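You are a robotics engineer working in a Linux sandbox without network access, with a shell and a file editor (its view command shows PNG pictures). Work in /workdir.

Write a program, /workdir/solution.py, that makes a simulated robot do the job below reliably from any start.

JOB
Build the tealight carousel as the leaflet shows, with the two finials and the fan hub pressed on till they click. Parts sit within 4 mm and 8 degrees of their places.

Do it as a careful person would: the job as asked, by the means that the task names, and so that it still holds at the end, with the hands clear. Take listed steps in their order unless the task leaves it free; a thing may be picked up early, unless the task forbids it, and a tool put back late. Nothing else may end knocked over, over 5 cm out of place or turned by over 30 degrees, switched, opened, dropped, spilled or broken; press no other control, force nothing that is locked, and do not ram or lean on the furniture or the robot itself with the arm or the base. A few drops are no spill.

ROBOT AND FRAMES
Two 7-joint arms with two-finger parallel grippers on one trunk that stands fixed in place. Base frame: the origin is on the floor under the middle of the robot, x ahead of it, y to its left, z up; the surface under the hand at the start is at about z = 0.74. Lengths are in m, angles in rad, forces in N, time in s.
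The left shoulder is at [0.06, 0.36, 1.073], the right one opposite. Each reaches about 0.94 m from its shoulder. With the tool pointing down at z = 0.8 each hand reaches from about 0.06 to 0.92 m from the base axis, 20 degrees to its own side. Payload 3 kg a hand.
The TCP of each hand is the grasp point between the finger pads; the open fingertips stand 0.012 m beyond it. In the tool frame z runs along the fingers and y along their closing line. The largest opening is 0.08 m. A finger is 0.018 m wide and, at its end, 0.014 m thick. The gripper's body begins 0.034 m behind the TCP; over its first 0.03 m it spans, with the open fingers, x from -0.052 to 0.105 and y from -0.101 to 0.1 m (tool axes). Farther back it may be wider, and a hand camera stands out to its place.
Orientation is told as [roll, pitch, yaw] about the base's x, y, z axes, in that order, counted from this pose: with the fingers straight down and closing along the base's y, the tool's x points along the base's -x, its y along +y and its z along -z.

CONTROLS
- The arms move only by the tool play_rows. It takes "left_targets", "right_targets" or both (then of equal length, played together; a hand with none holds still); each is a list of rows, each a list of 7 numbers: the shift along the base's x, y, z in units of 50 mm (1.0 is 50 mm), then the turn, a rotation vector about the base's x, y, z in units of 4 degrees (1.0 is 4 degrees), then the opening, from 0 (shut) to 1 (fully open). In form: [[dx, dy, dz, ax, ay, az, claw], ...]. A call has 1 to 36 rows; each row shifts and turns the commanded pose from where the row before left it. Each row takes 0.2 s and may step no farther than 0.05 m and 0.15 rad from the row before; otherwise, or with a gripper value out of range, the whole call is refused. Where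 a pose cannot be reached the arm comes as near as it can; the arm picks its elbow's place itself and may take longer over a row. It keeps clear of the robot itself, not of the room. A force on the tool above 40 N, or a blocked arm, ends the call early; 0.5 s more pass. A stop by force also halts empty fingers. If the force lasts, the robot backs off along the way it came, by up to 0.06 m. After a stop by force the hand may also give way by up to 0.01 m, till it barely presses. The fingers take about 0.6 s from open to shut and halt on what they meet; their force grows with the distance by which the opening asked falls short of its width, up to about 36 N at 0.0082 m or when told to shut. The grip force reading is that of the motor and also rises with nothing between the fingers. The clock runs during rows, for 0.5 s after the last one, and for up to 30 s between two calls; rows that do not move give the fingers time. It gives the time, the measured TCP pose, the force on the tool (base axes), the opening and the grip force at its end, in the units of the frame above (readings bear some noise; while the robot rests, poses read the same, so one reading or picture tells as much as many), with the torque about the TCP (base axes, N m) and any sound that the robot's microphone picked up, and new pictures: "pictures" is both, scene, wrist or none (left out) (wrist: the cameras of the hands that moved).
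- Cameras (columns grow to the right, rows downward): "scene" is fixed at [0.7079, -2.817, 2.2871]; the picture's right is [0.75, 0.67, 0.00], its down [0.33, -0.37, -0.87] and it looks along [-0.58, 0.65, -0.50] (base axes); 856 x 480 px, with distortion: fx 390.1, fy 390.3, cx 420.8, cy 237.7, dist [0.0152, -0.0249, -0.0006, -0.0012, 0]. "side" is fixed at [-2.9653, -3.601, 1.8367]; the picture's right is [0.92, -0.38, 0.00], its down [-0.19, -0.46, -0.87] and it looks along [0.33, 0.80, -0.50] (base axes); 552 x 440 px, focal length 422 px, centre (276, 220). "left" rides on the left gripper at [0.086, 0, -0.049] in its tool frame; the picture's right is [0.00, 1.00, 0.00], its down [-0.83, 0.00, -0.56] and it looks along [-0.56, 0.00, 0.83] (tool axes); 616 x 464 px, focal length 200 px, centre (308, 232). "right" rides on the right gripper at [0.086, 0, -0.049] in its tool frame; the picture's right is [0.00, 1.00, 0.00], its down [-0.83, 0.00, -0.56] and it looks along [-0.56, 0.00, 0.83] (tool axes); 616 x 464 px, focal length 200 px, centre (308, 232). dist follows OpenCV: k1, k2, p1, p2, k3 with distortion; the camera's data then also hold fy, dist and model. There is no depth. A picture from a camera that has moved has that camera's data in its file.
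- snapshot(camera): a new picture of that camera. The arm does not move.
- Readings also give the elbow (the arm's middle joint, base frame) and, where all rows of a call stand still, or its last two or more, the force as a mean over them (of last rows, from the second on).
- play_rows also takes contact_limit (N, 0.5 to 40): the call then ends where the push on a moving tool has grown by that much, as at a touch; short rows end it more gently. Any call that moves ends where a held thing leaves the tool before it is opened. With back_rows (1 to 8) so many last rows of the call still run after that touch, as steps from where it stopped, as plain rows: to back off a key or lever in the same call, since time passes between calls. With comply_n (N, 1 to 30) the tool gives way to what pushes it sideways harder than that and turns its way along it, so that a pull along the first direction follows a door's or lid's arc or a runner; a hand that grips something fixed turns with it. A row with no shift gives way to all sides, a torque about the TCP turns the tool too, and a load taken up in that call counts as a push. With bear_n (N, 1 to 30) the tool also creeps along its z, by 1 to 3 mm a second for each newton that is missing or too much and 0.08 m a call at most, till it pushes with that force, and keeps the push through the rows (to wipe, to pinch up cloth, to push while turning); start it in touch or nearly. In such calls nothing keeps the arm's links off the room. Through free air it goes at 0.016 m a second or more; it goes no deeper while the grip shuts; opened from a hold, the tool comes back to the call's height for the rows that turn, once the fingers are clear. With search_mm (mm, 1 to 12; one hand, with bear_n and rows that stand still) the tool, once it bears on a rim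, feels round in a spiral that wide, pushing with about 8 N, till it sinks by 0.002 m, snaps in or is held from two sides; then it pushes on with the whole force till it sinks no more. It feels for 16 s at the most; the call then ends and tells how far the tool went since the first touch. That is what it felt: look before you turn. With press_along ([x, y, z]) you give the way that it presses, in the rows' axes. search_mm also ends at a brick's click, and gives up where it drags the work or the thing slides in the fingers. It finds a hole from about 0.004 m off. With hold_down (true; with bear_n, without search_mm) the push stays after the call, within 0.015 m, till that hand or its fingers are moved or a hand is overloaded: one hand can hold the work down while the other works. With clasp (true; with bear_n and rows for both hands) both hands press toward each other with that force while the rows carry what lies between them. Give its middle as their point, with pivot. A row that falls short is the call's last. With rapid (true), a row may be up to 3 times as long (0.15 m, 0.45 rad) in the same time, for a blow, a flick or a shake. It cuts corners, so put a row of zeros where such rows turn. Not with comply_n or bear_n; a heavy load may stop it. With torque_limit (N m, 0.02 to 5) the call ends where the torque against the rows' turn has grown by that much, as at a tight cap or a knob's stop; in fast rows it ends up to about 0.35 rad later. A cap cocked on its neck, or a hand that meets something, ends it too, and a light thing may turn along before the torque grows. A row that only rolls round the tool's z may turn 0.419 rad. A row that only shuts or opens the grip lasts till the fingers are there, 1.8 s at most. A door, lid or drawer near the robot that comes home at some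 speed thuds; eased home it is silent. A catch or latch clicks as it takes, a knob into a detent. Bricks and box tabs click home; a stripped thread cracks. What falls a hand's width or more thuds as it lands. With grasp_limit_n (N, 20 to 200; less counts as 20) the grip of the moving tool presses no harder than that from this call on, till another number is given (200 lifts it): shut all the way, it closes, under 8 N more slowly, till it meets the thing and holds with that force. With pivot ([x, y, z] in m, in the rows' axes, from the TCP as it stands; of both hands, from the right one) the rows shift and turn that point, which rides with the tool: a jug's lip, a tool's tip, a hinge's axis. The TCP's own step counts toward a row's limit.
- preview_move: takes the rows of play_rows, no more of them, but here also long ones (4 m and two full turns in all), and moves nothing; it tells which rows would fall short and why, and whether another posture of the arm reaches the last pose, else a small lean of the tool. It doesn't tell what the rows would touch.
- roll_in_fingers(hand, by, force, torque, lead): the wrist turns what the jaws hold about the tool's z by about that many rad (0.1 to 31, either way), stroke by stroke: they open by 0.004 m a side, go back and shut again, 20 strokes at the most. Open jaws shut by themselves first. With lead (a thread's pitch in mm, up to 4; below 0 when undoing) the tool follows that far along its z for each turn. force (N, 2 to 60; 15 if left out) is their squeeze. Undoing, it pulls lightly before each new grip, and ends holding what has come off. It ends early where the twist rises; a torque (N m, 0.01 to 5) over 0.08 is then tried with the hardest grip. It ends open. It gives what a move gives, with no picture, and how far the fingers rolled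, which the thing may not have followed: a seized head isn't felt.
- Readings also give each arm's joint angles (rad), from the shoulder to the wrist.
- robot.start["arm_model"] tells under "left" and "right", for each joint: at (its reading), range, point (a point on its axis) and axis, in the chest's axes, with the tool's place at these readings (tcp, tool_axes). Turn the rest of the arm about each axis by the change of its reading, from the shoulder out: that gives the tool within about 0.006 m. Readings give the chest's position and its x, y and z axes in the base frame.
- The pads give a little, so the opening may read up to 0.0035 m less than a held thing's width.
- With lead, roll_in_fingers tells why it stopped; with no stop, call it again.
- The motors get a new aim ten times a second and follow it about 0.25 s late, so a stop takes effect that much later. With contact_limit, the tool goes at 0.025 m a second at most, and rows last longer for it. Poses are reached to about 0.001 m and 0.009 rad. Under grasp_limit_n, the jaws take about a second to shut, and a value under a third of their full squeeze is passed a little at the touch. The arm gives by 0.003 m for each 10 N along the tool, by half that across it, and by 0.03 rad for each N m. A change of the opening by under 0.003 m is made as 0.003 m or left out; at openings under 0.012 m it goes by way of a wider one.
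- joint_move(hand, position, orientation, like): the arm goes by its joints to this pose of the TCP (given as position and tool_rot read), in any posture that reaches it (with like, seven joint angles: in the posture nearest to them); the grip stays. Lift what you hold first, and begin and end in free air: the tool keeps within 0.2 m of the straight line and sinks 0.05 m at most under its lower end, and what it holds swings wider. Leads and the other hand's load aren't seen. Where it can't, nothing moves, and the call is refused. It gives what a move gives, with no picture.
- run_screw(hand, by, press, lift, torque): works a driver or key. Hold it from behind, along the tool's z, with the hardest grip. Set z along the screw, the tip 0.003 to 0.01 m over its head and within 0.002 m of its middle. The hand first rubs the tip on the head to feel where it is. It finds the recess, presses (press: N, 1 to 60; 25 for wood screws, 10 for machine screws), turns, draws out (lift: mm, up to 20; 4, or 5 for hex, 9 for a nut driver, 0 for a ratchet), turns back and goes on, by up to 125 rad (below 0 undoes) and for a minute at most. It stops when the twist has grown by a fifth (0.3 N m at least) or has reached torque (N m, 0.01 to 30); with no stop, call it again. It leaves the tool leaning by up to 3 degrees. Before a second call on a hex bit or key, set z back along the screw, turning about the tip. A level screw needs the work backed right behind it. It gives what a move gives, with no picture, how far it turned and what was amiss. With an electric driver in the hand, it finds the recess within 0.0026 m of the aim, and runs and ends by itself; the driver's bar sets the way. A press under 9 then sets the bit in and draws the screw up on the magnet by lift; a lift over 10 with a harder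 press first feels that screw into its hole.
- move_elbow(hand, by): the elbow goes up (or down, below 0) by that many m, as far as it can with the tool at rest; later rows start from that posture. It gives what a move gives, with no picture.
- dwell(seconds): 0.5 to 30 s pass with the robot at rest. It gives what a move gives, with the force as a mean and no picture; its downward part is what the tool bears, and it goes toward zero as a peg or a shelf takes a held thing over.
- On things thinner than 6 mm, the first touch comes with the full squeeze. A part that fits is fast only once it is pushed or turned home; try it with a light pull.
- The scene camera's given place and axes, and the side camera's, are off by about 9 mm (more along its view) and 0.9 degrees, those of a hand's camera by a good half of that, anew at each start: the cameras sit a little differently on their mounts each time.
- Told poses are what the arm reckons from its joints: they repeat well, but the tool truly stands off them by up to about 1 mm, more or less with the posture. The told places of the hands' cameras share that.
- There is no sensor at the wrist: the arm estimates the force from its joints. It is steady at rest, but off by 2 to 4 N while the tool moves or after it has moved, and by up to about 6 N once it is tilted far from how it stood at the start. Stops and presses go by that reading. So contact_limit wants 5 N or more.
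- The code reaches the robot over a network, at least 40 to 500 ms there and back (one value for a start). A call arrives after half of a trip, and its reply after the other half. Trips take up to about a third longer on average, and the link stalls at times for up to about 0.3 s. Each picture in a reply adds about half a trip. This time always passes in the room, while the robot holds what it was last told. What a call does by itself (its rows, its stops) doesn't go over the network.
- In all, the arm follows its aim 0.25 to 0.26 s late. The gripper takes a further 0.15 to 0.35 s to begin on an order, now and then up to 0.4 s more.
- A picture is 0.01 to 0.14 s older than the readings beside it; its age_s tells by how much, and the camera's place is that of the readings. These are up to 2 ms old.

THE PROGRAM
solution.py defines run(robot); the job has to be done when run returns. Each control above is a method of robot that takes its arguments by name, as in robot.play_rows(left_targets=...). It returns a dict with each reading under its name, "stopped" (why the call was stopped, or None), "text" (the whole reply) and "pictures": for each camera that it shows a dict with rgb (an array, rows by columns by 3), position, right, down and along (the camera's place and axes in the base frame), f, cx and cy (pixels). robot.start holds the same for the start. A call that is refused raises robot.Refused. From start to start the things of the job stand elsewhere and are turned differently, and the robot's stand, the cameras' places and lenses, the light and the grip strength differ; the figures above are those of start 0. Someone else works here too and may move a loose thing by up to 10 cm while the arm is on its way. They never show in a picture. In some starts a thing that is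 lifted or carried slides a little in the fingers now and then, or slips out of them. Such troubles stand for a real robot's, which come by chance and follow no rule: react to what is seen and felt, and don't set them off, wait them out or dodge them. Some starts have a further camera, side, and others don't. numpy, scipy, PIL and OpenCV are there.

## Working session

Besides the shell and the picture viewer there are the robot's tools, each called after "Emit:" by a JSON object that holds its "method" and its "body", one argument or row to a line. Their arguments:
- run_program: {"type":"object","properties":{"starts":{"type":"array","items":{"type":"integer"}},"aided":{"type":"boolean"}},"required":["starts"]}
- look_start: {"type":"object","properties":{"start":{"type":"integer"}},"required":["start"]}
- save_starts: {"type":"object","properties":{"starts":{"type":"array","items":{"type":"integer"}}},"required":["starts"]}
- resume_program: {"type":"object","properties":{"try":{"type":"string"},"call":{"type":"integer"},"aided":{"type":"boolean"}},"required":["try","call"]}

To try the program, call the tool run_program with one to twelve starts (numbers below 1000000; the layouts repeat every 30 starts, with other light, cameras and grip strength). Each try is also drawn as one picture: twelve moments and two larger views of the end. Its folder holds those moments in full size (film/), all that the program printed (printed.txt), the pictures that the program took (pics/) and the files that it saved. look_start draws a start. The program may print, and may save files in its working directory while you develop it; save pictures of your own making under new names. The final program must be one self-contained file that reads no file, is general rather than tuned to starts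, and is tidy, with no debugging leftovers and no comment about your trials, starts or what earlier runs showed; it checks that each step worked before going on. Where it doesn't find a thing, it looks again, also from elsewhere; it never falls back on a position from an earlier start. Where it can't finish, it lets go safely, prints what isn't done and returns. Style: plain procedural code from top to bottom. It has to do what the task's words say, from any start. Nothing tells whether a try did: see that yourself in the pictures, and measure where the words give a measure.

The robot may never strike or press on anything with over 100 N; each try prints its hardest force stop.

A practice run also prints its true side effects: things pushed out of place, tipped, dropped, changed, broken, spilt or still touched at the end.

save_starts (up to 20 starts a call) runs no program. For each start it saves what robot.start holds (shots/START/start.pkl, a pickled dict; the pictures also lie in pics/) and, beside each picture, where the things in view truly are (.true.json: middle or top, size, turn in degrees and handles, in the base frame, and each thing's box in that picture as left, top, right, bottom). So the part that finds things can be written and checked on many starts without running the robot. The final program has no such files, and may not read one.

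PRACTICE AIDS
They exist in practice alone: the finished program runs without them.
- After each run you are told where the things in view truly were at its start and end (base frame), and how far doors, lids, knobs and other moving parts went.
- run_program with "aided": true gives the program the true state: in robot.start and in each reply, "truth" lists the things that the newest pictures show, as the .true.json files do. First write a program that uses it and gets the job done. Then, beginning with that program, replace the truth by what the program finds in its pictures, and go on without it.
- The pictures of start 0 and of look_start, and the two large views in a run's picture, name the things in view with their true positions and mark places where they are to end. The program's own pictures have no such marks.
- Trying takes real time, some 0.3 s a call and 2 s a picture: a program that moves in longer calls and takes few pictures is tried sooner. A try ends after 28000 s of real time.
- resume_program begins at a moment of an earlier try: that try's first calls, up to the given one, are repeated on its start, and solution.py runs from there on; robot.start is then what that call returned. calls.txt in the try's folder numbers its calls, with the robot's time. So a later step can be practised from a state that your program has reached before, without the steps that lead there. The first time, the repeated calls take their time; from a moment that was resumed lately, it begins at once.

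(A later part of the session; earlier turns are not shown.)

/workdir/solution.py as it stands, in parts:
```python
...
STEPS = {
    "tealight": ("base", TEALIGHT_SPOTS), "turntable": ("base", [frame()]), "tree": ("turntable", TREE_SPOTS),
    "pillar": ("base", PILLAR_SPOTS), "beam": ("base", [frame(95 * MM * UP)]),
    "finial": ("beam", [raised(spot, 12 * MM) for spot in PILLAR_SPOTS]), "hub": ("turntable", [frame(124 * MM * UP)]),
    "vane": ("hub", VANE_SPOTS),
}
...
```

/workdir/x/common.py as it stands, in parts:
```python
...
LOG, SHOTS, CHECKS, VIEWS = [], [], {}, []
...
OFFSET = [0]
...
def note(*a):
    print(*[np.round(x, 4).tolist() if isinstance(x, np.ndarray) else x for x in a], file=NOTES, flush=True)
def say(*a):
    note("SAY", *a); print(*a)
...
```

```bash
cd /workdir && cat src/h_job.py; cat x/common.py x/drop.py build.py
```

```text
# ---------------------------------------------------------------- building

# The pins that stand out of the beam and take the parts that click, in those parts' frames.
PINS = {"finial": dict(pieces=[("beech", turned((3.9, 1), (3.9, 7), (3.1, 8)))], holes=[]),
        "hub": dict(pieces=[("brass", turned((2.7, -16), (2.7, 7), (1.9, 8)))], holes=[])}
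# The beam and the vanes hide their places, which are therefore looked at from both sides.
SIDE_LOOKS = {"beam": [0.045, -0.045], "vane": [0.075, -0.075]}
SETBACKS = 15


def holding(hand):
    held = ARMS[hand]["held"]
    return held is not None and abs(STATE["reply"][hand + "_width"] + 0.001 - held["width"]) < 0.003


def inspect(hand, view):
    """Measures how the held part lies in the fingers, in which it may slide down or swing. Tells if it could."""
    held, tool = ARMS[hand]["held"], view["tool"]
    plumb = tool @ frame(pitch=np.degrees(np.arctan2(-tool[2, 0], -tool[2, 2])))
    starts = [plumb @ frame(slide * MM * UP, pitch=swing) @ inv(plumb) @ tool @ held["hold"]
              for slide in (0, 7, 14, -7, -14) for swing in (0, 11, -11, 22, -22)]
    pose, good = best_fit([view], bare(PARTS[held["kind"]]), starts, [0.3, 1, 4, 1, 8, 1], plumb)
    note("inspect", held["kind"], round(good, 2), (step_between(held["hold"], inv(tool) @ pose) / [MM, MM, MM, 1, 1, 1]).round(1))  #DEV
    record("inspect", held, [view], pose, good)  #DEV
    if good > 0.3:
        held.update(hold=inv(tool) @ pose, pose=pose)
    return good > 0.3 and holding(hand)


def let_go(hand):
    """Opens the fingers and takes them up and off the part."""
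    held = ARMS[hand]["held"]
    held["pose"] = tool_now(hand) @ held["hold"]
    grip(hand, max(opening_for(held["kind"]), min(STATE["reply"][hand + "_width"] + 0.01, 0.08)))
    ARMS[hand]["held"] = None
    move(hand, raised(aim_of(hand), 0.035), stride=0.006)


def reach_for(hand, thing, grasp):
    """Looks at a part from close by and lowers the fingers to this pose on it. Tells if it is there and they got there."""
    tool = thing["pose"] @ grasp
    views = look_from(hand, tool @ frame([-0.07, 0.02, -0.06])) + look_from(hand, raised(tool, 0.04))
    if not views or not locate(thing, views):
        return False
    tool = thing["pose"] @ grasp
    if not travel(hand, raised(tool, 0.03)) or move(hand, tool, stride=0.005, contact_limit=7)["stopped"]:
        note("pick blocked")  #DEV
        move(hand, raised(aim_of(hand), 0.04), stride=0.01)
        return False
    return True


def pick(hand, thing, grasp, roll):
    """Takes a part out of where it lies. Tells if it is in the hand."""
    kind = thing["kind"]
    ARMS[hand]["opening"] = opening_for(kind)
    if not reach_for(hand, thing, grasp @ roll):
        return False
    hold = inv(grasp)
    hold[[0, 2], 3] = (roll @ inv(tool_now(hand)) @ thing["pose"])[[0, 2], 3]
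    thing.update(hold=hold, width=round(GRIPS[kind][1] * MM, 3))
    ARMS[hand]["held"] = thing
    grip(hand, 0)
    if holding(hand):
        move(hand, raised(aim_of(hand), min(entry_of(kind), 0.014) + 0.008), stride=0.004)
    if not holding(hand):
        let_go(hand)
    return holding(hand)


def press(hand, force, rows, **options):
    """Pushes the held part down. Tells if it clicked."""
    heard = play(hand, [aim_of(hand)] * rows, bear_n=force, press_along=[0, 0, -1], **options).get("heard", "")
    return "snap" in heard or "click" in heard


def insert(hand, goal):
    """Lowers the held part into its place and presses it home. Tells if it got there."""
    kind = ARMS[hand]["held"]["kind"]
    deep_enough = goal[2, 3] + (0.0045 if kind in PINS else 0.0025)
    clicked = press(hand, 10, 30 if kind == "beam" else 18)
    note("inserted", kind, (tool_now(hand)[:3, 3] - goal[:3, 3]) / MM)  #DEV
    if holding(hand) and not clicked and tool_now(hand)[2, 3] > deep_enough:
        clicked = press(hand, 10, 10, search_mm=3)
        note("felt", (tool_now(hand)[:3, 3] - goal[:3, 3]) / MM)  #DEV
    if not holding(hand) or not clicked and tool_now(hand)[2, 3] > deep_enough:
        return False
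    if kind in PINS and not (clicked or any(press(hand, force, 12) for force in (15, 20, 25, 30, 34))):
        print("No click was heard from the", kind)
    return True


def sight_place(kind, host, spot, views):
    """Measures where the held part has to go; None if what it goes on is not there."""
    if kind in PINS:
        beam = known("beam")[0]
        place = host["pose"] @ spot
        place = frame(place[:3, 3] if host is beam else beam["pose"][:3, 3] + 29 * MM * UP, heading(place[:, 0]))
        views = unhidden(views, beam, *known("pillar"), *known("turntable"))
        pose, good = fit(views, PINS[kind], place, [2, 2, 0, 0, 0, 0], (7, 4, 3, 2))
        note("pin", round(good, 2), (pose[:3, 3] - place[:3, 3]) / MM)  #DEV
        record("pin", ARMS[views[-1]["hand"]]["held"], views, pose, good)  #DEV
        if good > 0.4 and apart(pose, place) < 0.004:
            return pose
        return place if in_place(beam, views) else None
    if kind != "beam":
        return host["pose"] @ spot if locate(host, views) else None
    if not all([locate(thing, views) for thing in known("pillar") + known("turntable")]):
        return None
    first, second = (apply(pillar["pose"], 112 * MM * UP) for pillar in known("pillar"))
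    yaw = heading((host["pose"] @ spot)[:, 0])
    note("pins", first, second, "tip", apply(known("turntable")[0]["pose"], 0.13 * UP), norm(first - second))  #DEV
    return frame((first + second) / 2 - 17 * MM * UP, yaw + wrapped(heading(second - first) - yaw, 180))


def put(hand, host, spot):
    """Fits the held part at a spot on its host and lets go of it. Tells if it went in."""
    thing, place, views = ARMS[hand]["held"], host["pose"] @ spot, []
    kind, entry = thing["kind"], entry_of(thing["kind"])
    for aside in SIDE_LOOKS.get(kind, [0.04]):
        if holding(hand):
            views += look_from(hand, raised(place, entry) @ inv(thing["hold"]) @ frame([-0.04, aside, -0.035]))
    for above in (0.03, 0.007):
        if not (holding(hand) and travel(hand, raised(place, entry + above) @ inv(thing["hold"]))):
            return False
        views.append(view_here(hand))
        place = sight_place(kind, host, spot, views) if inspect(hand, views[-1]) else None
        if place is None:
            return False
    goal = place @ inv(thing["hold"])
    if kind == "beam":
        tip = apply(known("turntable")[0]["pose"], 0.13 * UP)
        move(hand, shifted(goal, np.r_[(tip - place[:3, 3])[:2], entry + 0.003]), stride=0.01, still=1)
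        move(hand, raised(goal, 0.022), stride=0.003, contact_limit=8)
    else:
        move(hand, raised(goal, entry + 0.003), stride=0.01, still=1)
    note("over", (step_between(goal, tool_now(hand)) / [MM, MM, MM, 1, 1, 1]).round(1))  #DEV
    if not (holding(hand) and insert(hand, goal)):
        move(hand, raised(aim_of(hand), entry + 0.015), stride=0.004)
        return False
    let_go(hand)
    thing.update(host=host, pose=host["pose"] @ spot if kind in ("beam", "pillar") else place)
    return True


def set_down(hand, *places):
    """Lowers the held part till it touches, at the first of these places that the hand gets to, and lets go of it."""
    held = ARMS[hand]["held"]
    for place in places:
        if holding(hand) and travel(hand, raised(place, 0.03) @ inv(held["hold"])):
            inspect(hand, view_here(hand))
            break
    if holding(hand):
        down = (place @ inv(held["hold"]))[2, 3] - aim_of(hand)[2, 3] - 0.002
        move(hand, raised(aim_of(hand), down), stride=0.004, contact_limit=6)
    let_go(hand)


def carry_over(hand, thing, grasp, roll, target):
    """Takes a part to its target. Tells if it then sits in its place on the carousel."""
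    host, tool = target["host"], thing["pose"] @ grasp @ roll
    if not pick(hand, thing, grasp, roll):
        UNREACHABLE[hand].append(tool)
        return False
    source = thing["pose"]
    if host is None:
        set_down(hand, target["pose"], source)
        return False
    spot = inv(host["pose"]) @ target["pose"]
    for _ in range(3):
        if put(hand, host, spot):
            return (thing["kind"] in PINS or in_place(thing, [view_here(hand)])
                    or in_place(thing, look_round(middle_of(thing))))
        if not holding(hand):
            break
        look_round(known("base")[0]["pose"][:3, 3])
    else:
        UNREACHABLE[hand].append(tool)
    set_down(hand, source)
    return False


def way_out(thing):
    """A short, clear slide that takes a part to where it can be grasped, but no nearer to the table's edge."""
    kind, pose = thing["kind"], thing["pose"]
    for step in (length * toward(angle) for length in (0.015, 0.03, 0.05) for angle in range(0, 360, 30)):
        path = [shifted(pose, share * step + 0.003 * UP) for share in (0.3, 0.6, 1)]
        if (step[0] > -0.001 or pose[0, 3] > 0.47) and all(gap(solid_of(kind), each, others(thing)) > 0.001 for each in path):
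            thing["pose"] = shifted(pose, step)
            choice = choose(thing, spare_places(thing))
            thing["pose"] = pose
            if choice:
                return step
    return None


def drag(thing):
    """Slides a part that lies too tight for any grasp into the open, with the shut fingers on its top."""
    step, points = way_out(thing), apply(thing["pose"], solid_of(thing["kind"])["points"])
    top = points[points[:, 2] > points[:, 2].max() - 0.001].mean(axis=0)
    tools = np.array([frame(top + 0.003 * UP, yaw, lean) @ FINGERS_DOWN @ frame([0, 0, -0.0127])
                      for yaw in range(0, 360, 15) for lean in (0, 15, -15)])
    for hand in sorted(HANDS, key=lambda each: norm(top - SHOULDERS[each])) if step is not None else ():
        costs = strains(hand, tools) + [crowding(shifted(tool, step), 0, others(thing)) for tool in tools]
        best = easiest(tools, costs, np.inf, 0, others(thing))[0]
        ARMS[hand]["opening"] = 0
        if best is not None and reach_for(hand, thing, inv(thing["pose"]) @ tools[best]):
            say("drag", thing["kind"], "at call", len(LOG) + OFFSET[0], step.round(3))  #DEV
            press(hand, 6, 8)
            move(hand, shifted(aim_of(hand), 1.15 * step), stride=0.002, bear_n=6, press_along=[0, 0, -1])
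            move(hand, raised(aim_of(hand), 0.04), stride=0.01)
            return


def next_move(kind):
    """The part to take next and the plan for it: to its place if possible, else to where it can be taken anew."""
    loose = sorted((thing for thing in known(kind) if not thing["host"]), key=lambda thing: tilt(thing["pose"]) // 10)
    for direct in (True, False):
        for thing in loose:
            choice = plan(thing, free_places(kind) if direct else spare_places(thing))
            if choice:
                return thing, choice
    return None, None


def wanting():
    """The kinds of which not all are in their places, in the leaflet's order."""
    return [kind for kind in STEPS if sum(bool(thing["host"]) for thing in known(kind)) < KIT[kind][0]]


def build():
    """Fits part after part in the leaflet's order. After a setback it finds the part anew and goes on from there."""
    for kind in STEPS:
        setbacks = 0
        while kind in wanting():
            if setbacks >= SETBACKS:
                return
            checkpoint(kind)  #DEV
            thing, choice = next_move(kind)
            if choice is None:
                setbacks += SETBACKS // 3
                for poses in UNREACHABLE.values():
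                    poses.clear()
                loose = [thing for thing in known(kind) if not thing["host"]]
                for thing in loose[:1]:
                    drag(thing)
                    STATE["things"] = others(thing)
                search(middle_of((loose + known("base"))[0]), [kind])
                continue
            hand, thing["pose"], grasp, roll, target = choice
            if not carry_over(hand, thing, grasp, roll, target):
                setbacks += 1
                say("setback", kind, "at call", len(LOG) + OFFSET[0], "shunt" if target["host"] is None else "")  #DEV
                STATE["things"] = others(thing)
                search(middle_of(thing), [kind])


def run(robot):
    STATE.update(robot=robot, reply=robot.start)
    try:
        if take_stock():
            build()
    except robot.Refused as refusal:
        print("The robot refused a move:", refusal)
    for hand in HANDS:
        if ARMS[hand]["held"]:
            set_down(hand, *(place["pose"] for place in spare_places(ARMS[hand]["held"])[:1]), ARMS[hand]["held"]["pose"])
        park(hand)
    print("Not done: " + ", ".join(wanting()) if wanting() else "The carousel is built.")


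import pickle, base64, copy, time, traceback
LOG, SHOTS, CHECKS, VIEWS = [], [], {}, []
NOTES = open("notes.txt", "w")
OFFSET = [0]
FAULT = globals().get("FAULT")
T0 = time.time()
def note(*a):
    print(*[np.round(x, 4).tolist() if isinstance(x, np.ndarray) else x for x in a], file=NOTES, flush=True)
def say(*a):
    note("SAY", *a); print(*a)
class Spy:
    def __init__(self, robot):
        self.robot = robot; self.start = robot.start; self.Refused = robot.Refused
    def __getattr__(self, name):
        def call(**k):
            try:
                r = (name == "play_rows" and FAULT and FAULT(self.robot, k)) or getattr(self.robot, name)(**k)
            except self.Refused as e:
                note("  refused", name, e); raise
            if name in ("play_rows", "joint_move", "move_elbow"):
                h = "left" if "left_targets" in k or k.get("hand") == "left" else "right"
                extra = {a: b for a, b in r.items() if not a.startswith(("left_", "right_", "chest")) and "allow a turn" not in a and "head pan" not in a and "stops so far" not in a and a not in ("time", "stopped", "text", "pictures", "truth", "head pan tilt")}
                note("  #%d" % (len(LOG) + 1 + OFFSET[0]), name[0], h[0], len(k.get(h + "_targets", [])), {a: b for a, b in k.items() if "targets" not in a and a != "pictures"} or "",
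                     "t=%.1f" % r["time"], r[h + "_position"], np.degrees(r[h + "_tool_rot"]).round(1), "F", np.array(r[h + "_ft_force"]).round(1), "w", r[h + "_width"], r[h + "_grip_force"], r["stopped"] or "", extra or "", r[h + "_elbow"] if name == "move_elbow" else "", "PIC%d" % len(VIEWS) if r.get("pictures") else "")
            elif "fall short" in r.get("text", ""):
                note("  preview", r["text"][:300].replace("\n", " "))
            LOG.append({**r, "pictures": {c: {a: b for a, b in p.items() if a != "rgb"} for c, p in r.get("pictures", {}).items()}})
            return r
        return call
plain_view = make_view
def make_view(*a):
    view = plain_view(*a)
    view["index"] = len(VIEWS)
    VIEWS.append(len(LOG) - 1)
    return view
def record(tag, thing, views, pose, good):
    things = copy.deepcopy((STATE["things"], ARMS))
    SHOTS.append(dict(tag=tag, call=len(LOG) + OFFSET[0], thing=[k for k, t in enumerate(STATE["things"]) if t is thing], kind=thing["kind"], views=[v["index"] for v in views], pose=pose, good=good, state=things))
def checkpoint(tag):
    n = len(LOG) + OFFSET[0]
    note("CHECKPOINT", n, tag, "real %.0f" % (time.time() - T0))
    CHECKS[n] = pickle.dumps((ARMS, {k: v for k, v in STATE.items() if k not in ("robot", "views", "reply")}))
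plain_stock = take_stock
def take_stock():
    if not RESUME:
        return plain_stock()
    arms, state = pickle.loads(base64.b64decode(RESUME[1]))
    OFFSET[0] = RESUME[0]
    ARMS.update(arms); STATE.update(state)
    return True
plain_run = run
def run(robot):
    try:
        plain_run(Spy(robot))
    except Exception:
        note(traceback.format_exc()); print(traceback.format_exc()[-600:])
    finally:
        pickle.dump(LOG, open("log.pkl", "wb"))
        pickle.dump(dict(shots=SHOTS, checks=CHECKS, things=STATE["things"], arms=ARMS), open("state.pkl", "wb"))


DROP = dict(dice=None, kinds=None)
DROP_KINDS, DROP_COUNT = ["tealight", "turntable", "tree", "pillar", "beam", "finial", "hub", "vane"], 3
def FAULT(robot, k):
    h = "left" if "left_targets" in k else "right"
    rows, held = k[h + "_targets"], ARMS[h]["held"]
    if DROP["dice"] is None:
        DROP["dice"] = np.random.default_rng(int(robot.start["pictures"]["left"]["rgb"].sum()) if robot.start.get("pictures") else 1)
        DROP["kinds"] = list(DROP["dice"].permutation(DROP_KINDS)[:DROP_COUNT])
        say("will drop", [str(x) for x in DROP["kinds"]])
    if not held or held["kind"] not in DROP["kinds"] or len(rows) < 10 or len(k) > 2 or not holding(h):
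        return None
    DROP["kinds"].remove(held["kind"])
    n = int(DROP["dice"].integers(1, len(rows) - 1))
    rows = [list(r) for r in rows[:n + 3]]
    for r in rows[n:]:
        r[6] = min(1.0, (held["width"] + 0.012) / 0.08)
    robot.play_rows(**{h + "_targets": rows}, pictures="none")
    r = dict(robot.play_rows(**{h + "_targets": [[0] * 6 + [0.0]] * 3}, pictures="none"))
    r["stopped"] = "forced drop"
    say("dropped", held["kind"], "at call", len(LOG) + OFFSET[0], np.round(r[h + "_position"], 3), r[h + "_width"])
    return r
#!/usr/bin/env python3
# build.py final | dev [extra files] | resume RUN CALL [extra files]
import sys,glob,pickle,base64
text=''.join(open(f).read() for f in sorted(glob.glob('/workdir/src/[a-y]_*.py')))
mode=sys.argv[1]; extra=sys.argv[2:]
if mode=='final':
    text=''.join(l for l in text.splitlines(True) if '#DEV' not in l)
else:
    resume=None
    if mode=='resume':
        run,call=extra[:2]; extra=extra[2:]
        resume=(int(call),base64.b64encode(pickle.load(open(f'/workdir/runs/{run}/state.pkl','rb'))['checks'][int(call)]).decode())
    text+=''.join(open(f).read() for f in extra)+open('/workdir/x/common.py').read()+f'RESUME = {resume!r}\n'
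open('/workdir/solution.py','w').write(text.rstrip()+'\n')
```

```bash
cd /workdir && python3 - <<'E'
s=open('x/common.py').read()
s=s.replace('''def checkpoint(tag):
    n = len(LOG) + OFFSET[0]
''','''class Enough(Exception):
    pass
def checkpoint(tag):
    n = len(LOG) + OFFSET[0]
    if tag not in globals().get("ONLY", STEPS):
        raise Enough()
''').replace('''    except Exception:
        note(trace''','''    except Enough:
        say("enough")
    except Exception:
        note(trace''')
open('x/common.py','w').write(s)
open('x/tea.py','w').write('\n\nONLY = ["tealight"]\n')
E
grep CHECKPOINT runs/020_start108/notes.txt | head; grep CHECKPOINT runs/020_start84/notes.txt | head;  grep CHECKPOINT runs/020_start85/notes.txt | head; ./build.py resume 020_start108 169 x/tea.py && python3 -c "import ast;ast.parse(open('solution.py').read())"
```

```text
CHECKPOINT 65 tealight real 173
CHECKPOINT 89 tealight real 211
CHECKPOINT 113 tealight real 237
CHECKPOINT 143 tealight real 271
CHECKPOINT 169 tealight real 298
CHECKPOINT 181 tealight real 316
CHECKPOINT 194 tealight real 332
CHECKPOINT 65 tealight real 191
CHECKPOINT 89 tealight real 215
CHECKPOINT 113 tealight real 237
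CHECKPOINT 137 tealight real 255
CHECKPOINT 156 tealight real 278
CHECKPOINT 174 tealight real 304
CHECKPOINT 304 tealight real 431
CHECKPOINT 424 tealight real 536
CHECKPOINT 542 tealight real 624
CHECKPOINT 65 tealight real 179
CHECKPOINT 89 tealight real 205
CHECKPOINT 114 tealight real 234
CHECKPOINT 138 tealight real 250
```

Emit:
{"method": "resume_program", "body": {
  "try": "020_start108",
  "call": 169
}}

```text
start 108: the program ran to its end; ended at 409 s after 53 calls; force stops 0; side effects: none; picture: runs/021_start108/film.png
truly, at the start (base frame, m): carousel base middle [0.627, 0.165, 0.75], turned -88.0 degrees; carousel turntable middle [0.67, -0.165, 0.817], turned -90.0 degrees; green wooden tree middle [0.67, -0.271, 0.768], turned 151.0 degrees; green wooden tree middle [0.553, -0.153, 0.778], turned -90.0 degrees; green wooden tree middle [0.528, -0.253, 0.768], turned 103.0 degrees; turned pillar middle [0.7, -0.007, 0.808], turned -90.0 degrees; turned pillar middle [0.7, -0.063, 0.808], turned -90.0 degrees; cross beam middle [0.589, 0.387, 0.772], turned 2.0 degrees; fan vane middle [0.466, 0.479, 0.775], turned 92.0 degrees; fan vane middle [0.514, 0.48, 0.775], turned 92.0 degrees; fan vane middle [0.562, 0.482, 0.775], turned 92.0 degrees; fan vane middle [0.61, 0.484, 0.775], turned 92.0 degrees; fan vane middle [0.658, 0.485, 0.775], turned 92.0 degrees; fan vane middle [0.706, 0.487, 0.775], turned 92.0 degrees; cream tealight middle [0.466, 0.276, 0.759], turned -1.0 degrees; cream tealight middle [0.544, 0.311, 0.766], turned -135.0 degrees
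truly, at the end (base frame, m): carousel base middle [0.627, 0.165, 0.75], turned -88.0 degrees; carousel turntable middle [0.67, -0.165, 0.817], turned -90.0 degrees; green wooden tree middle [0.67, -0.271, 0.768], turned 151.0 degrees; green wooden tree middle [0.553, -0.153, 0.778], turned -90.0 degrees; green wooden tree middle [0.528, -0.253, 0.768], turned 103.0 degrees; turned pillar middle [0.7, -0.007, 0.808], turned -90.0 degrees; turned pillar middle [0.7, -0.063, 0.808], turned -90.0 degrees; cross beam middle [0.589, 0.387, 0.772], turned 2.0 degrees; fan vane middle [0.466, 0.479, 0.775], turned 92.0 degrees; fan vane middle [0.514, 0.48, 0.775], turned 92.0 degrees; fan vane middle [0.562, 0.482, 0.775], turned 92.0 degrees; fan vane middle [0.61, 0.484, 0.775], turned 92.0 degrees; fan vane middle [0.658, 0.486, 0.775], turned 92.0 degrees; fan vane middle [0.705, 0.488, 0.775], turned 92.0 degrees; cream tealight middle [0.569, 0.211, 0.761], turned 68.0 degrees; cream tealight middle [0.682, 0.214, 0.761], turned -148.0 degrees
drag tealight at call 178 [0.015 0.    0.   ]
enough
```

```bash
cd /workdir && grep -v "  cand\|shown" runs/021_start108/notes.txt | cut -c1-220 | head -90
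```

```text
CHECKPOINT 169 tealight real 101
choose tealight inf
choose tealight inf
choose tealight 2.5 left [0.743, 0.284, 0.759, -30.0, -8.0, 0.0] roll 0 [0.627, 0.166, 0.779, -60.0, -8.0, -0.0] tilt 0
  #171 p l 13  t=329.0 [0.7811, 0.2896, 0.8475] [0.0, -14.8, -15.1] F [-0.3, 0.2, 1.2] w 0.0 23.9    
  #172 p l 2  t=329.9 [0.781, 0.2899, 0.8472] [0.0, -14.8, -15.1] F [-0.5, 0.4, 1.1] w 0.0 24.4    PIC0
  #174 p l 7  t=332.0 [0.725, 0.2851, 0.8112] [-0.2, -15.0, -14.6] F [-0.3, -0.3, 1.5] w 0.0 24.4    
  #175 p l 2  t=333.0 [0.725, 0.2849, 0.8114] [-0.1, -15.0, -14.6] F [-0.6, -0.2, 1.6] w 0.0 24.6    PIC1
locate tealight 2 0.86 [-0.5, -0.3, -1.0, 0.0, 0.0, 0.0] [0.7283, 0.2833, 0.7397] tilt 0.0
  #177 p l 5  t=334.7 [0.7256, 0.2839, 0.7999] [-0.1, -15.0, -15.2] F [-0.2, 0.8, 2.3] w 0.0 24.0    
  #178 p l 6 {'contact_limit': 7} t=336.5 [0.7259, 0.284, 0.7706] [-0.1, -15.0, -15.2] F [1.1, -0.3, 2.6] w 0.0 24.7    
SAY drag tealight at call 178 [0.015, 0.0, 0.0]
  #179 p l 8 {'bear_n': 6, 'press_along': [0, 0, -1]} t=338.6 [0.7259, 0.284, 0.7705] [-0.1, -15.0, -15.2] F [0.5, -0.7, 5.4] w 0.0 24.8    
  #180 p l 9 {'bear_n': 6, 'press_along': [0, 0, -1]} t=341.0 [0.7418, 0.2843, 0.7702] [-0.1, -15.0, -15.1] F [-4.0, 0.1, 5.3] w 0.0 24.3    
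  #181 p l 5  t=342.6 [0.7423, 0.2848, 0.8081] [-0.1, -15.0, -15.2] F [-0.1, 0.0, -0.9] w 0.0 24.5    
  #183 p l 33  t=349.9 [0.7526, 0.2792, 0.9151] [0.1, -0.2, 173.6] F [-2.1, 1.1, 0.9] w 0.08 0.2    
  #184 p l 2  t=350.9 [0.7526, 0.2792, 0.915] [0.1, -0.2, 173.6] F [-2.2, 1.1, 0.8] w 0.08 0.1    PIC2
  #186 p l 16  t=354.8 [0.7305, 0.3066, 0.9158] [0.3, 0.2, -96.6] F [0.1, 0.6, 0.6] w 0.08 0.1    
  #187 p l 2  t=355.8 [0.7306, 0.3066, 0.916] [0.4, 0.2, -96.7] F [0.0, 0.5, 0.6] w 0.08 0.0    PIC3
  #189 p l 16  t=359.7 [0.7039, 0.2863, 0.9161] [-0.2, 0.0, -6.5] F [0.3, 1.4, -0.1] w 0.08 0.1    
  #190 p l 2  t=360.7 [0.7039, 0.2863, 0.9162] [-0.2, 0.0, -6.5] F [0.2, 1.3, 0.0] w 0.08 0.1    PIC4
  #192 p l 16  t=364.6 [0.7258, 0.2603, 0.9157] [0.1, 0.2, 83.4] F [-1.3, 1.6, 0.6] w 0.08 0.0    
  #193 p l 2  t=365.6 [0.7258, 0.2602, 0.9158] [0.1, 0.2, 83.3] F [-1.4, 1.7, 0.7] w 0.08 0.0    PIC5
searched [0.7289, 0.2833, 0.7547] 4 {'hub': 1, 'finial': 2, 'tree': 3, 'turntable': 1, 'pillar': 2, 'beam': 1, 'vane': 6, 'tealight': 4}
CHECKPOINT 193 tealight real 123
choose tealight 3.93 left [0.744, 0.284, 0.762, -30.0, 0.0, 11.0] roll 11 [0.687, 0.119, 0.775, -72.706, 0.0, 0.0] tilt 0
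  #194 m l 0 {'hand': 'left', 'by': 0.2} t=368.7 [0.7258, 0.26, 0.9161] [0.0, 0.1, 83.3] F [-0.9, 1.8, 0.7] w 0.08 0.0  {'left hand out of reach, approached as far as the arm can': 'row 1'} [0.2821, 0.2559, 1.2889] 
  #198 p l 20  t=374.0 [0.8089, 0.2571, 0.9146] [11.0, 0.1, -29.7] F [-1.5, -0.4, 1.5] w 0.0499 0.1    
  #199 p l 2  t=374.9 [0.8089, 0.257, 0.9145] [11.0, 0.1, -29.7] F [-1.5, -0.4, 1.6] w 0.0499 0.1    PIC6
  #201 p l 12  t=378.0 [0.7442, 0.2848, 0.8022] [11.0, -0.1, -29.8] F [-0.1, 1.7, 1.8] w 0.0499 0.2    
  #202 p l 2  t=379.0 [0.7446, 0.2847, 0.8017] [11.0, -0.1, -29.8] F [-0.8, 2.2, 1.4] w 0.0499 0.1    PIC7
locate tealight 2 0.93 [-0.0, -0.0, -0.1, 0.0, 0.0, 0.0] [0.744, 0.284, 0.7403] tilt 0.0
  #204 p l 5  t=380.8 [0.7438, 0.2834, 0.7912] [11.0, -0.1, -29.8] F [-0.7, 0.3, 2.4] w 0.0499 0.0    
  #205 p l 6 {'contact_limit': 7} t=382.5 [0.7438, 0.2844, 0.7615] [11.0, -0.1, -29.8] F [-0.5, 1.1, 2.4] w 0.0499 0.0    
  #206 p l 2  t=384.4 [0.7438, 0.2844, 0.7615] [10.9, -0.1, -30.1] F [-1.0, 1.2, 2.9] w 0.0373 33.2    
  #207 p l 4  t=385.7 [0.744, 0.2844, 0.7762] [10.9, -0.1, -30.1] F [-0.4, -1.2, 0.8] w 0.0373 32.6    
  #209 p l 14  t=389.3 [0.7366, 0.093, 0.8565] [0.0, 0.1, -72.5] F [-0.1, 0.8, -0.1] w 0.0373 33.4    
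  #210 p l 2  t=390.2 [0.7366, 0.0931, 0.8564] [0.1, 0.1, -72.9] F [0.3, 0.5, 1.0] w 0.0373 33.3    PIC8
  #212 p l 8  t=392.5 [0.6874, 0.119, 0.8119] [0.1, 0.1, -72.9] F [-0.1, 1.4, 1.3] w 0.0373 32.9    
  #213 p l 2  t=393.5 [0.6872, 0.1191, 0.8114] [0.1, 0.1, -72.9] F [-0.1, 1.3, 1.8] w 0.0373 33.2    PIC9
inspect tealight 0.4 [-0.5, -2.4, -0.8, 1.3, -1.4, -0.0]
locate base 2 0.83 [-0.4, 0.4, -0.2, 0.0, 0.0, -0.9] [0.6271, 0.1651, 0.76] tilt 0.0
  #215 p l 6  t=396.1 [0.6873, 0.1195, 0.7874] [1.2, 1.2, -73.4] F [0.1, 0.8, 0.7] w 0.0373 33.4    
  #216 p l 2  t=397.1 [0.6872, 0.1194, 0.7876] [1.2, 1.2, -73.4] F [0.1, 1.0, 0.7] w 0.0373 32.6    PIC10
inspect tealight 0.37 [-0.0, -1.3, -0.3, 1.0, 0.0, -0.0]
locate base 3 0.83 [-0.1, 0.0, 0.0, 0.0, 0.0, 0.1] [0.627, 0.1652, 0.76] tilt 0.0
  #217 p l 2  t=398.8 [0.6888, 0.1194, 0.7836] [2.3, 1.2, -73.4] F [0.6, 1.7, 2.3] w 0.0373 33.1    
over [0.4, -0.3, 10.3, -0.2, -0.0, 0.1]
  #218 p l 18 {'bear_n': 10, 'press_along': [0, 0, -1]} t=403.0 [0.6876, 0.1184, 0.7798] [2.3, 1.1, -73.4] F [-4.8, 1.2, 8.4] w 0.0368 32.1    
inserted tealight [-0.8357, -1.2707, 6.5307]
  #219 p l 10 {'bear_n': 10, 'press_along': [0, 0, -1], 'search_mm': 3} t=405.3 [0.6865, 0.1191, 0.7741] [2.6, 1.2, -73.9] F [1.5, 1.5, 1.3] w 0.0368 31.1 stopped in row 9 (left hand): it sank and bears again, or is held
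felt [-1.9357, -0.5707, 0.8307]
  #220 p l 2  t=406.7 [0.6866, 0.1191, 0.7744] [2.6, 1.1, -73.9] F [0.6, 1.2, 1.6] w 0.0497 0.0    
  #221 p l 6  t=408.4 [0.6864, 0.1191, 0.808] [2.6, 1.1, -73.9] F [0.3, -0.1, -1.5] w 0.0497 0.0    
  #222 p l 2  t=409.4 [0.6864, 0.119, 0.8084] [2.6, 1.2, -73.9] F [0.2, -0.4, -0.5] w 0.0497 0.1    PIC11
SAY enough
```

View /workdir/runs/021_start108/film.png

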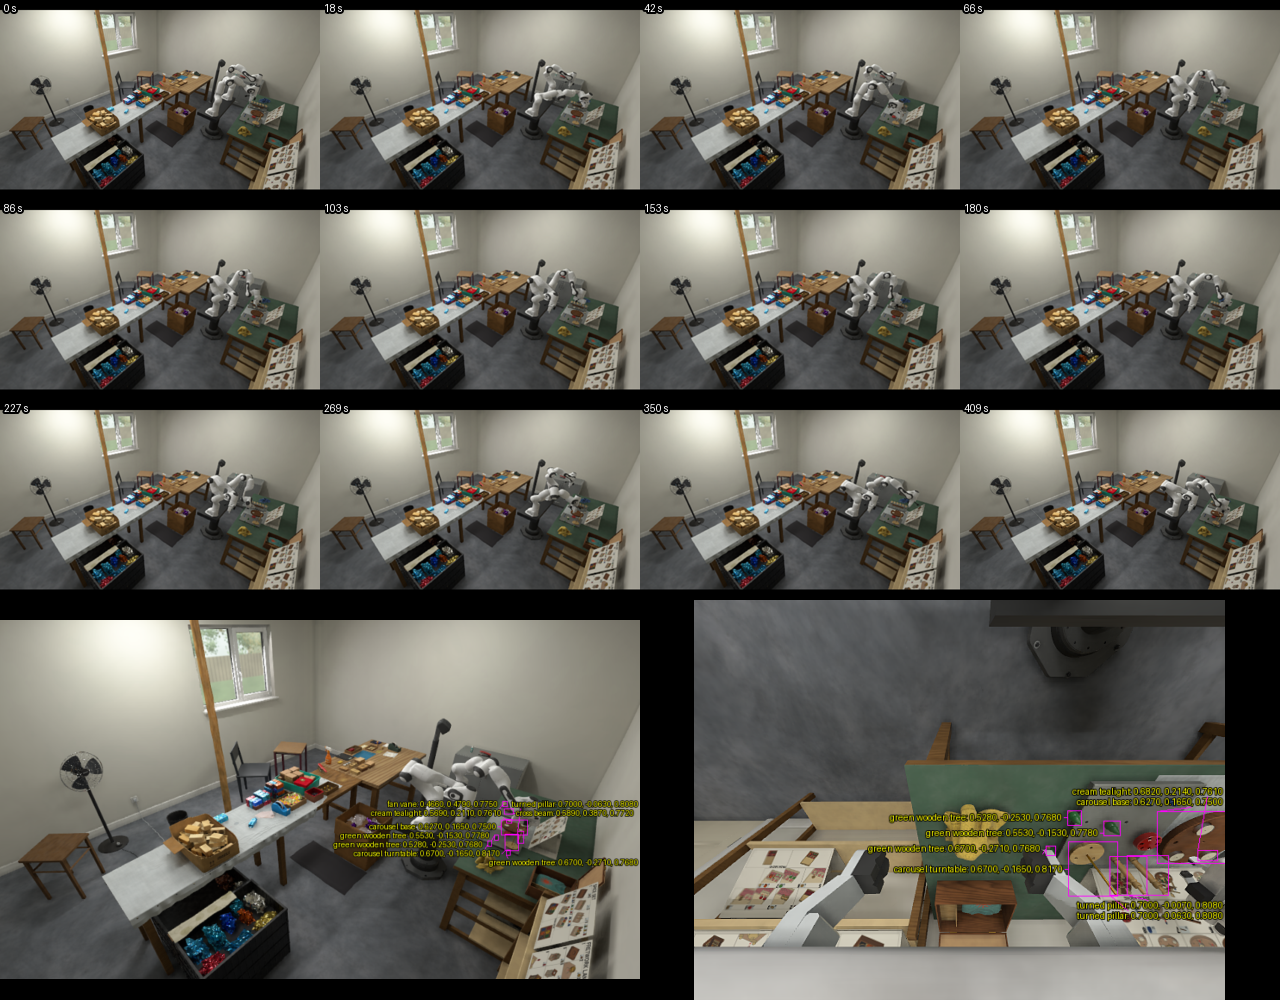

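```bash
cd /workdir && cat rv.py | head -40; python3 rv.py 021_start108 tealight:inspect 500 2
```

```text
#!/usr/bin/env python3
# rv.py RUN [kind[:tag] | a-b] [size] [cols]: overlays of the fits
from dev import *
def load(run):
    st=pickle.load(open(f'runs/{run}/state.pkl','rb')); log=pickle.load(open(f'runs/{run}/log.pkl','rb'))
    rs=[r for r in log if r['pictures']]
    for h in HANDS:
        files=sorted(glob.glob(f'runs/{run}/pics/*_{h}.png'),key=lambda f:int(f.split('/')[-1].split('_')[0]))
        mine=[r for r in rs if h in r['pictures']]
        for r,f in zip(mine,files[len(files)-len(mine):]): r['pictures'][h]['file']=f
    return st,rs
def view_of(rs,k,arms):
    r=rs[k]; h=list(r['pictures'])[0]; p=r['pictures'][h]
    p['rgb']=cv2.imread(p['file'])[:,:,::-1].copy()
    v=make_view(r,p,h,arms[h]['mount'],arms[h]['white']); v['index']=k
    return v
def setup(sh,rs):
    import copy
    th,arms=copy.deepcopy(sh['state']); STATE['things']=th; ARMS.update(arms); STATE['table']=known('base')[0]['pose'][2,3]-.02
    return [view_of(rs,k,arms) for k in sh['views']],(th[sh['thing'][0]] if sh['thing'] else None)
if __name__=='__main__':
    run=sys.argv[1]; sel=sys.argv[2]; size=int(sys.argv[3]) if len(sys.argv)>3 else 400; cols=int(sys.argv[4]) if len(sys.argv)>4 else 4
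    st,rs=load(run); ims=[]
    for i,sh in enumerate(st['shots']):
        if sel[0].isdigit():
            a,b=map(int,sel.split('-'))
            if not a<=sh['call']<=b: continue
        elif sh['kind']!=sel.split(':')[0] or (':' in sel and sh['tag']!=sel.split(':')[1]): continue
        views,thing=setup(sh,rs)
        if sh['tag']=='locate': views=unhidden(views,thing)
        for v in views:
            try: im=draw(v,[(PARTS[sh['kind']],sh['pose'])],size,15)
            except Exception as e: continue
            cv2.putText(im,f"{i} #{sh['call']} {sh['tag']} v{v['index']} {sh['good']:.2f}",(3,14),0,0.5,(0,255,0),1); ims.append(im)
    mont(ims[:24],'v/r.png',cols)
```

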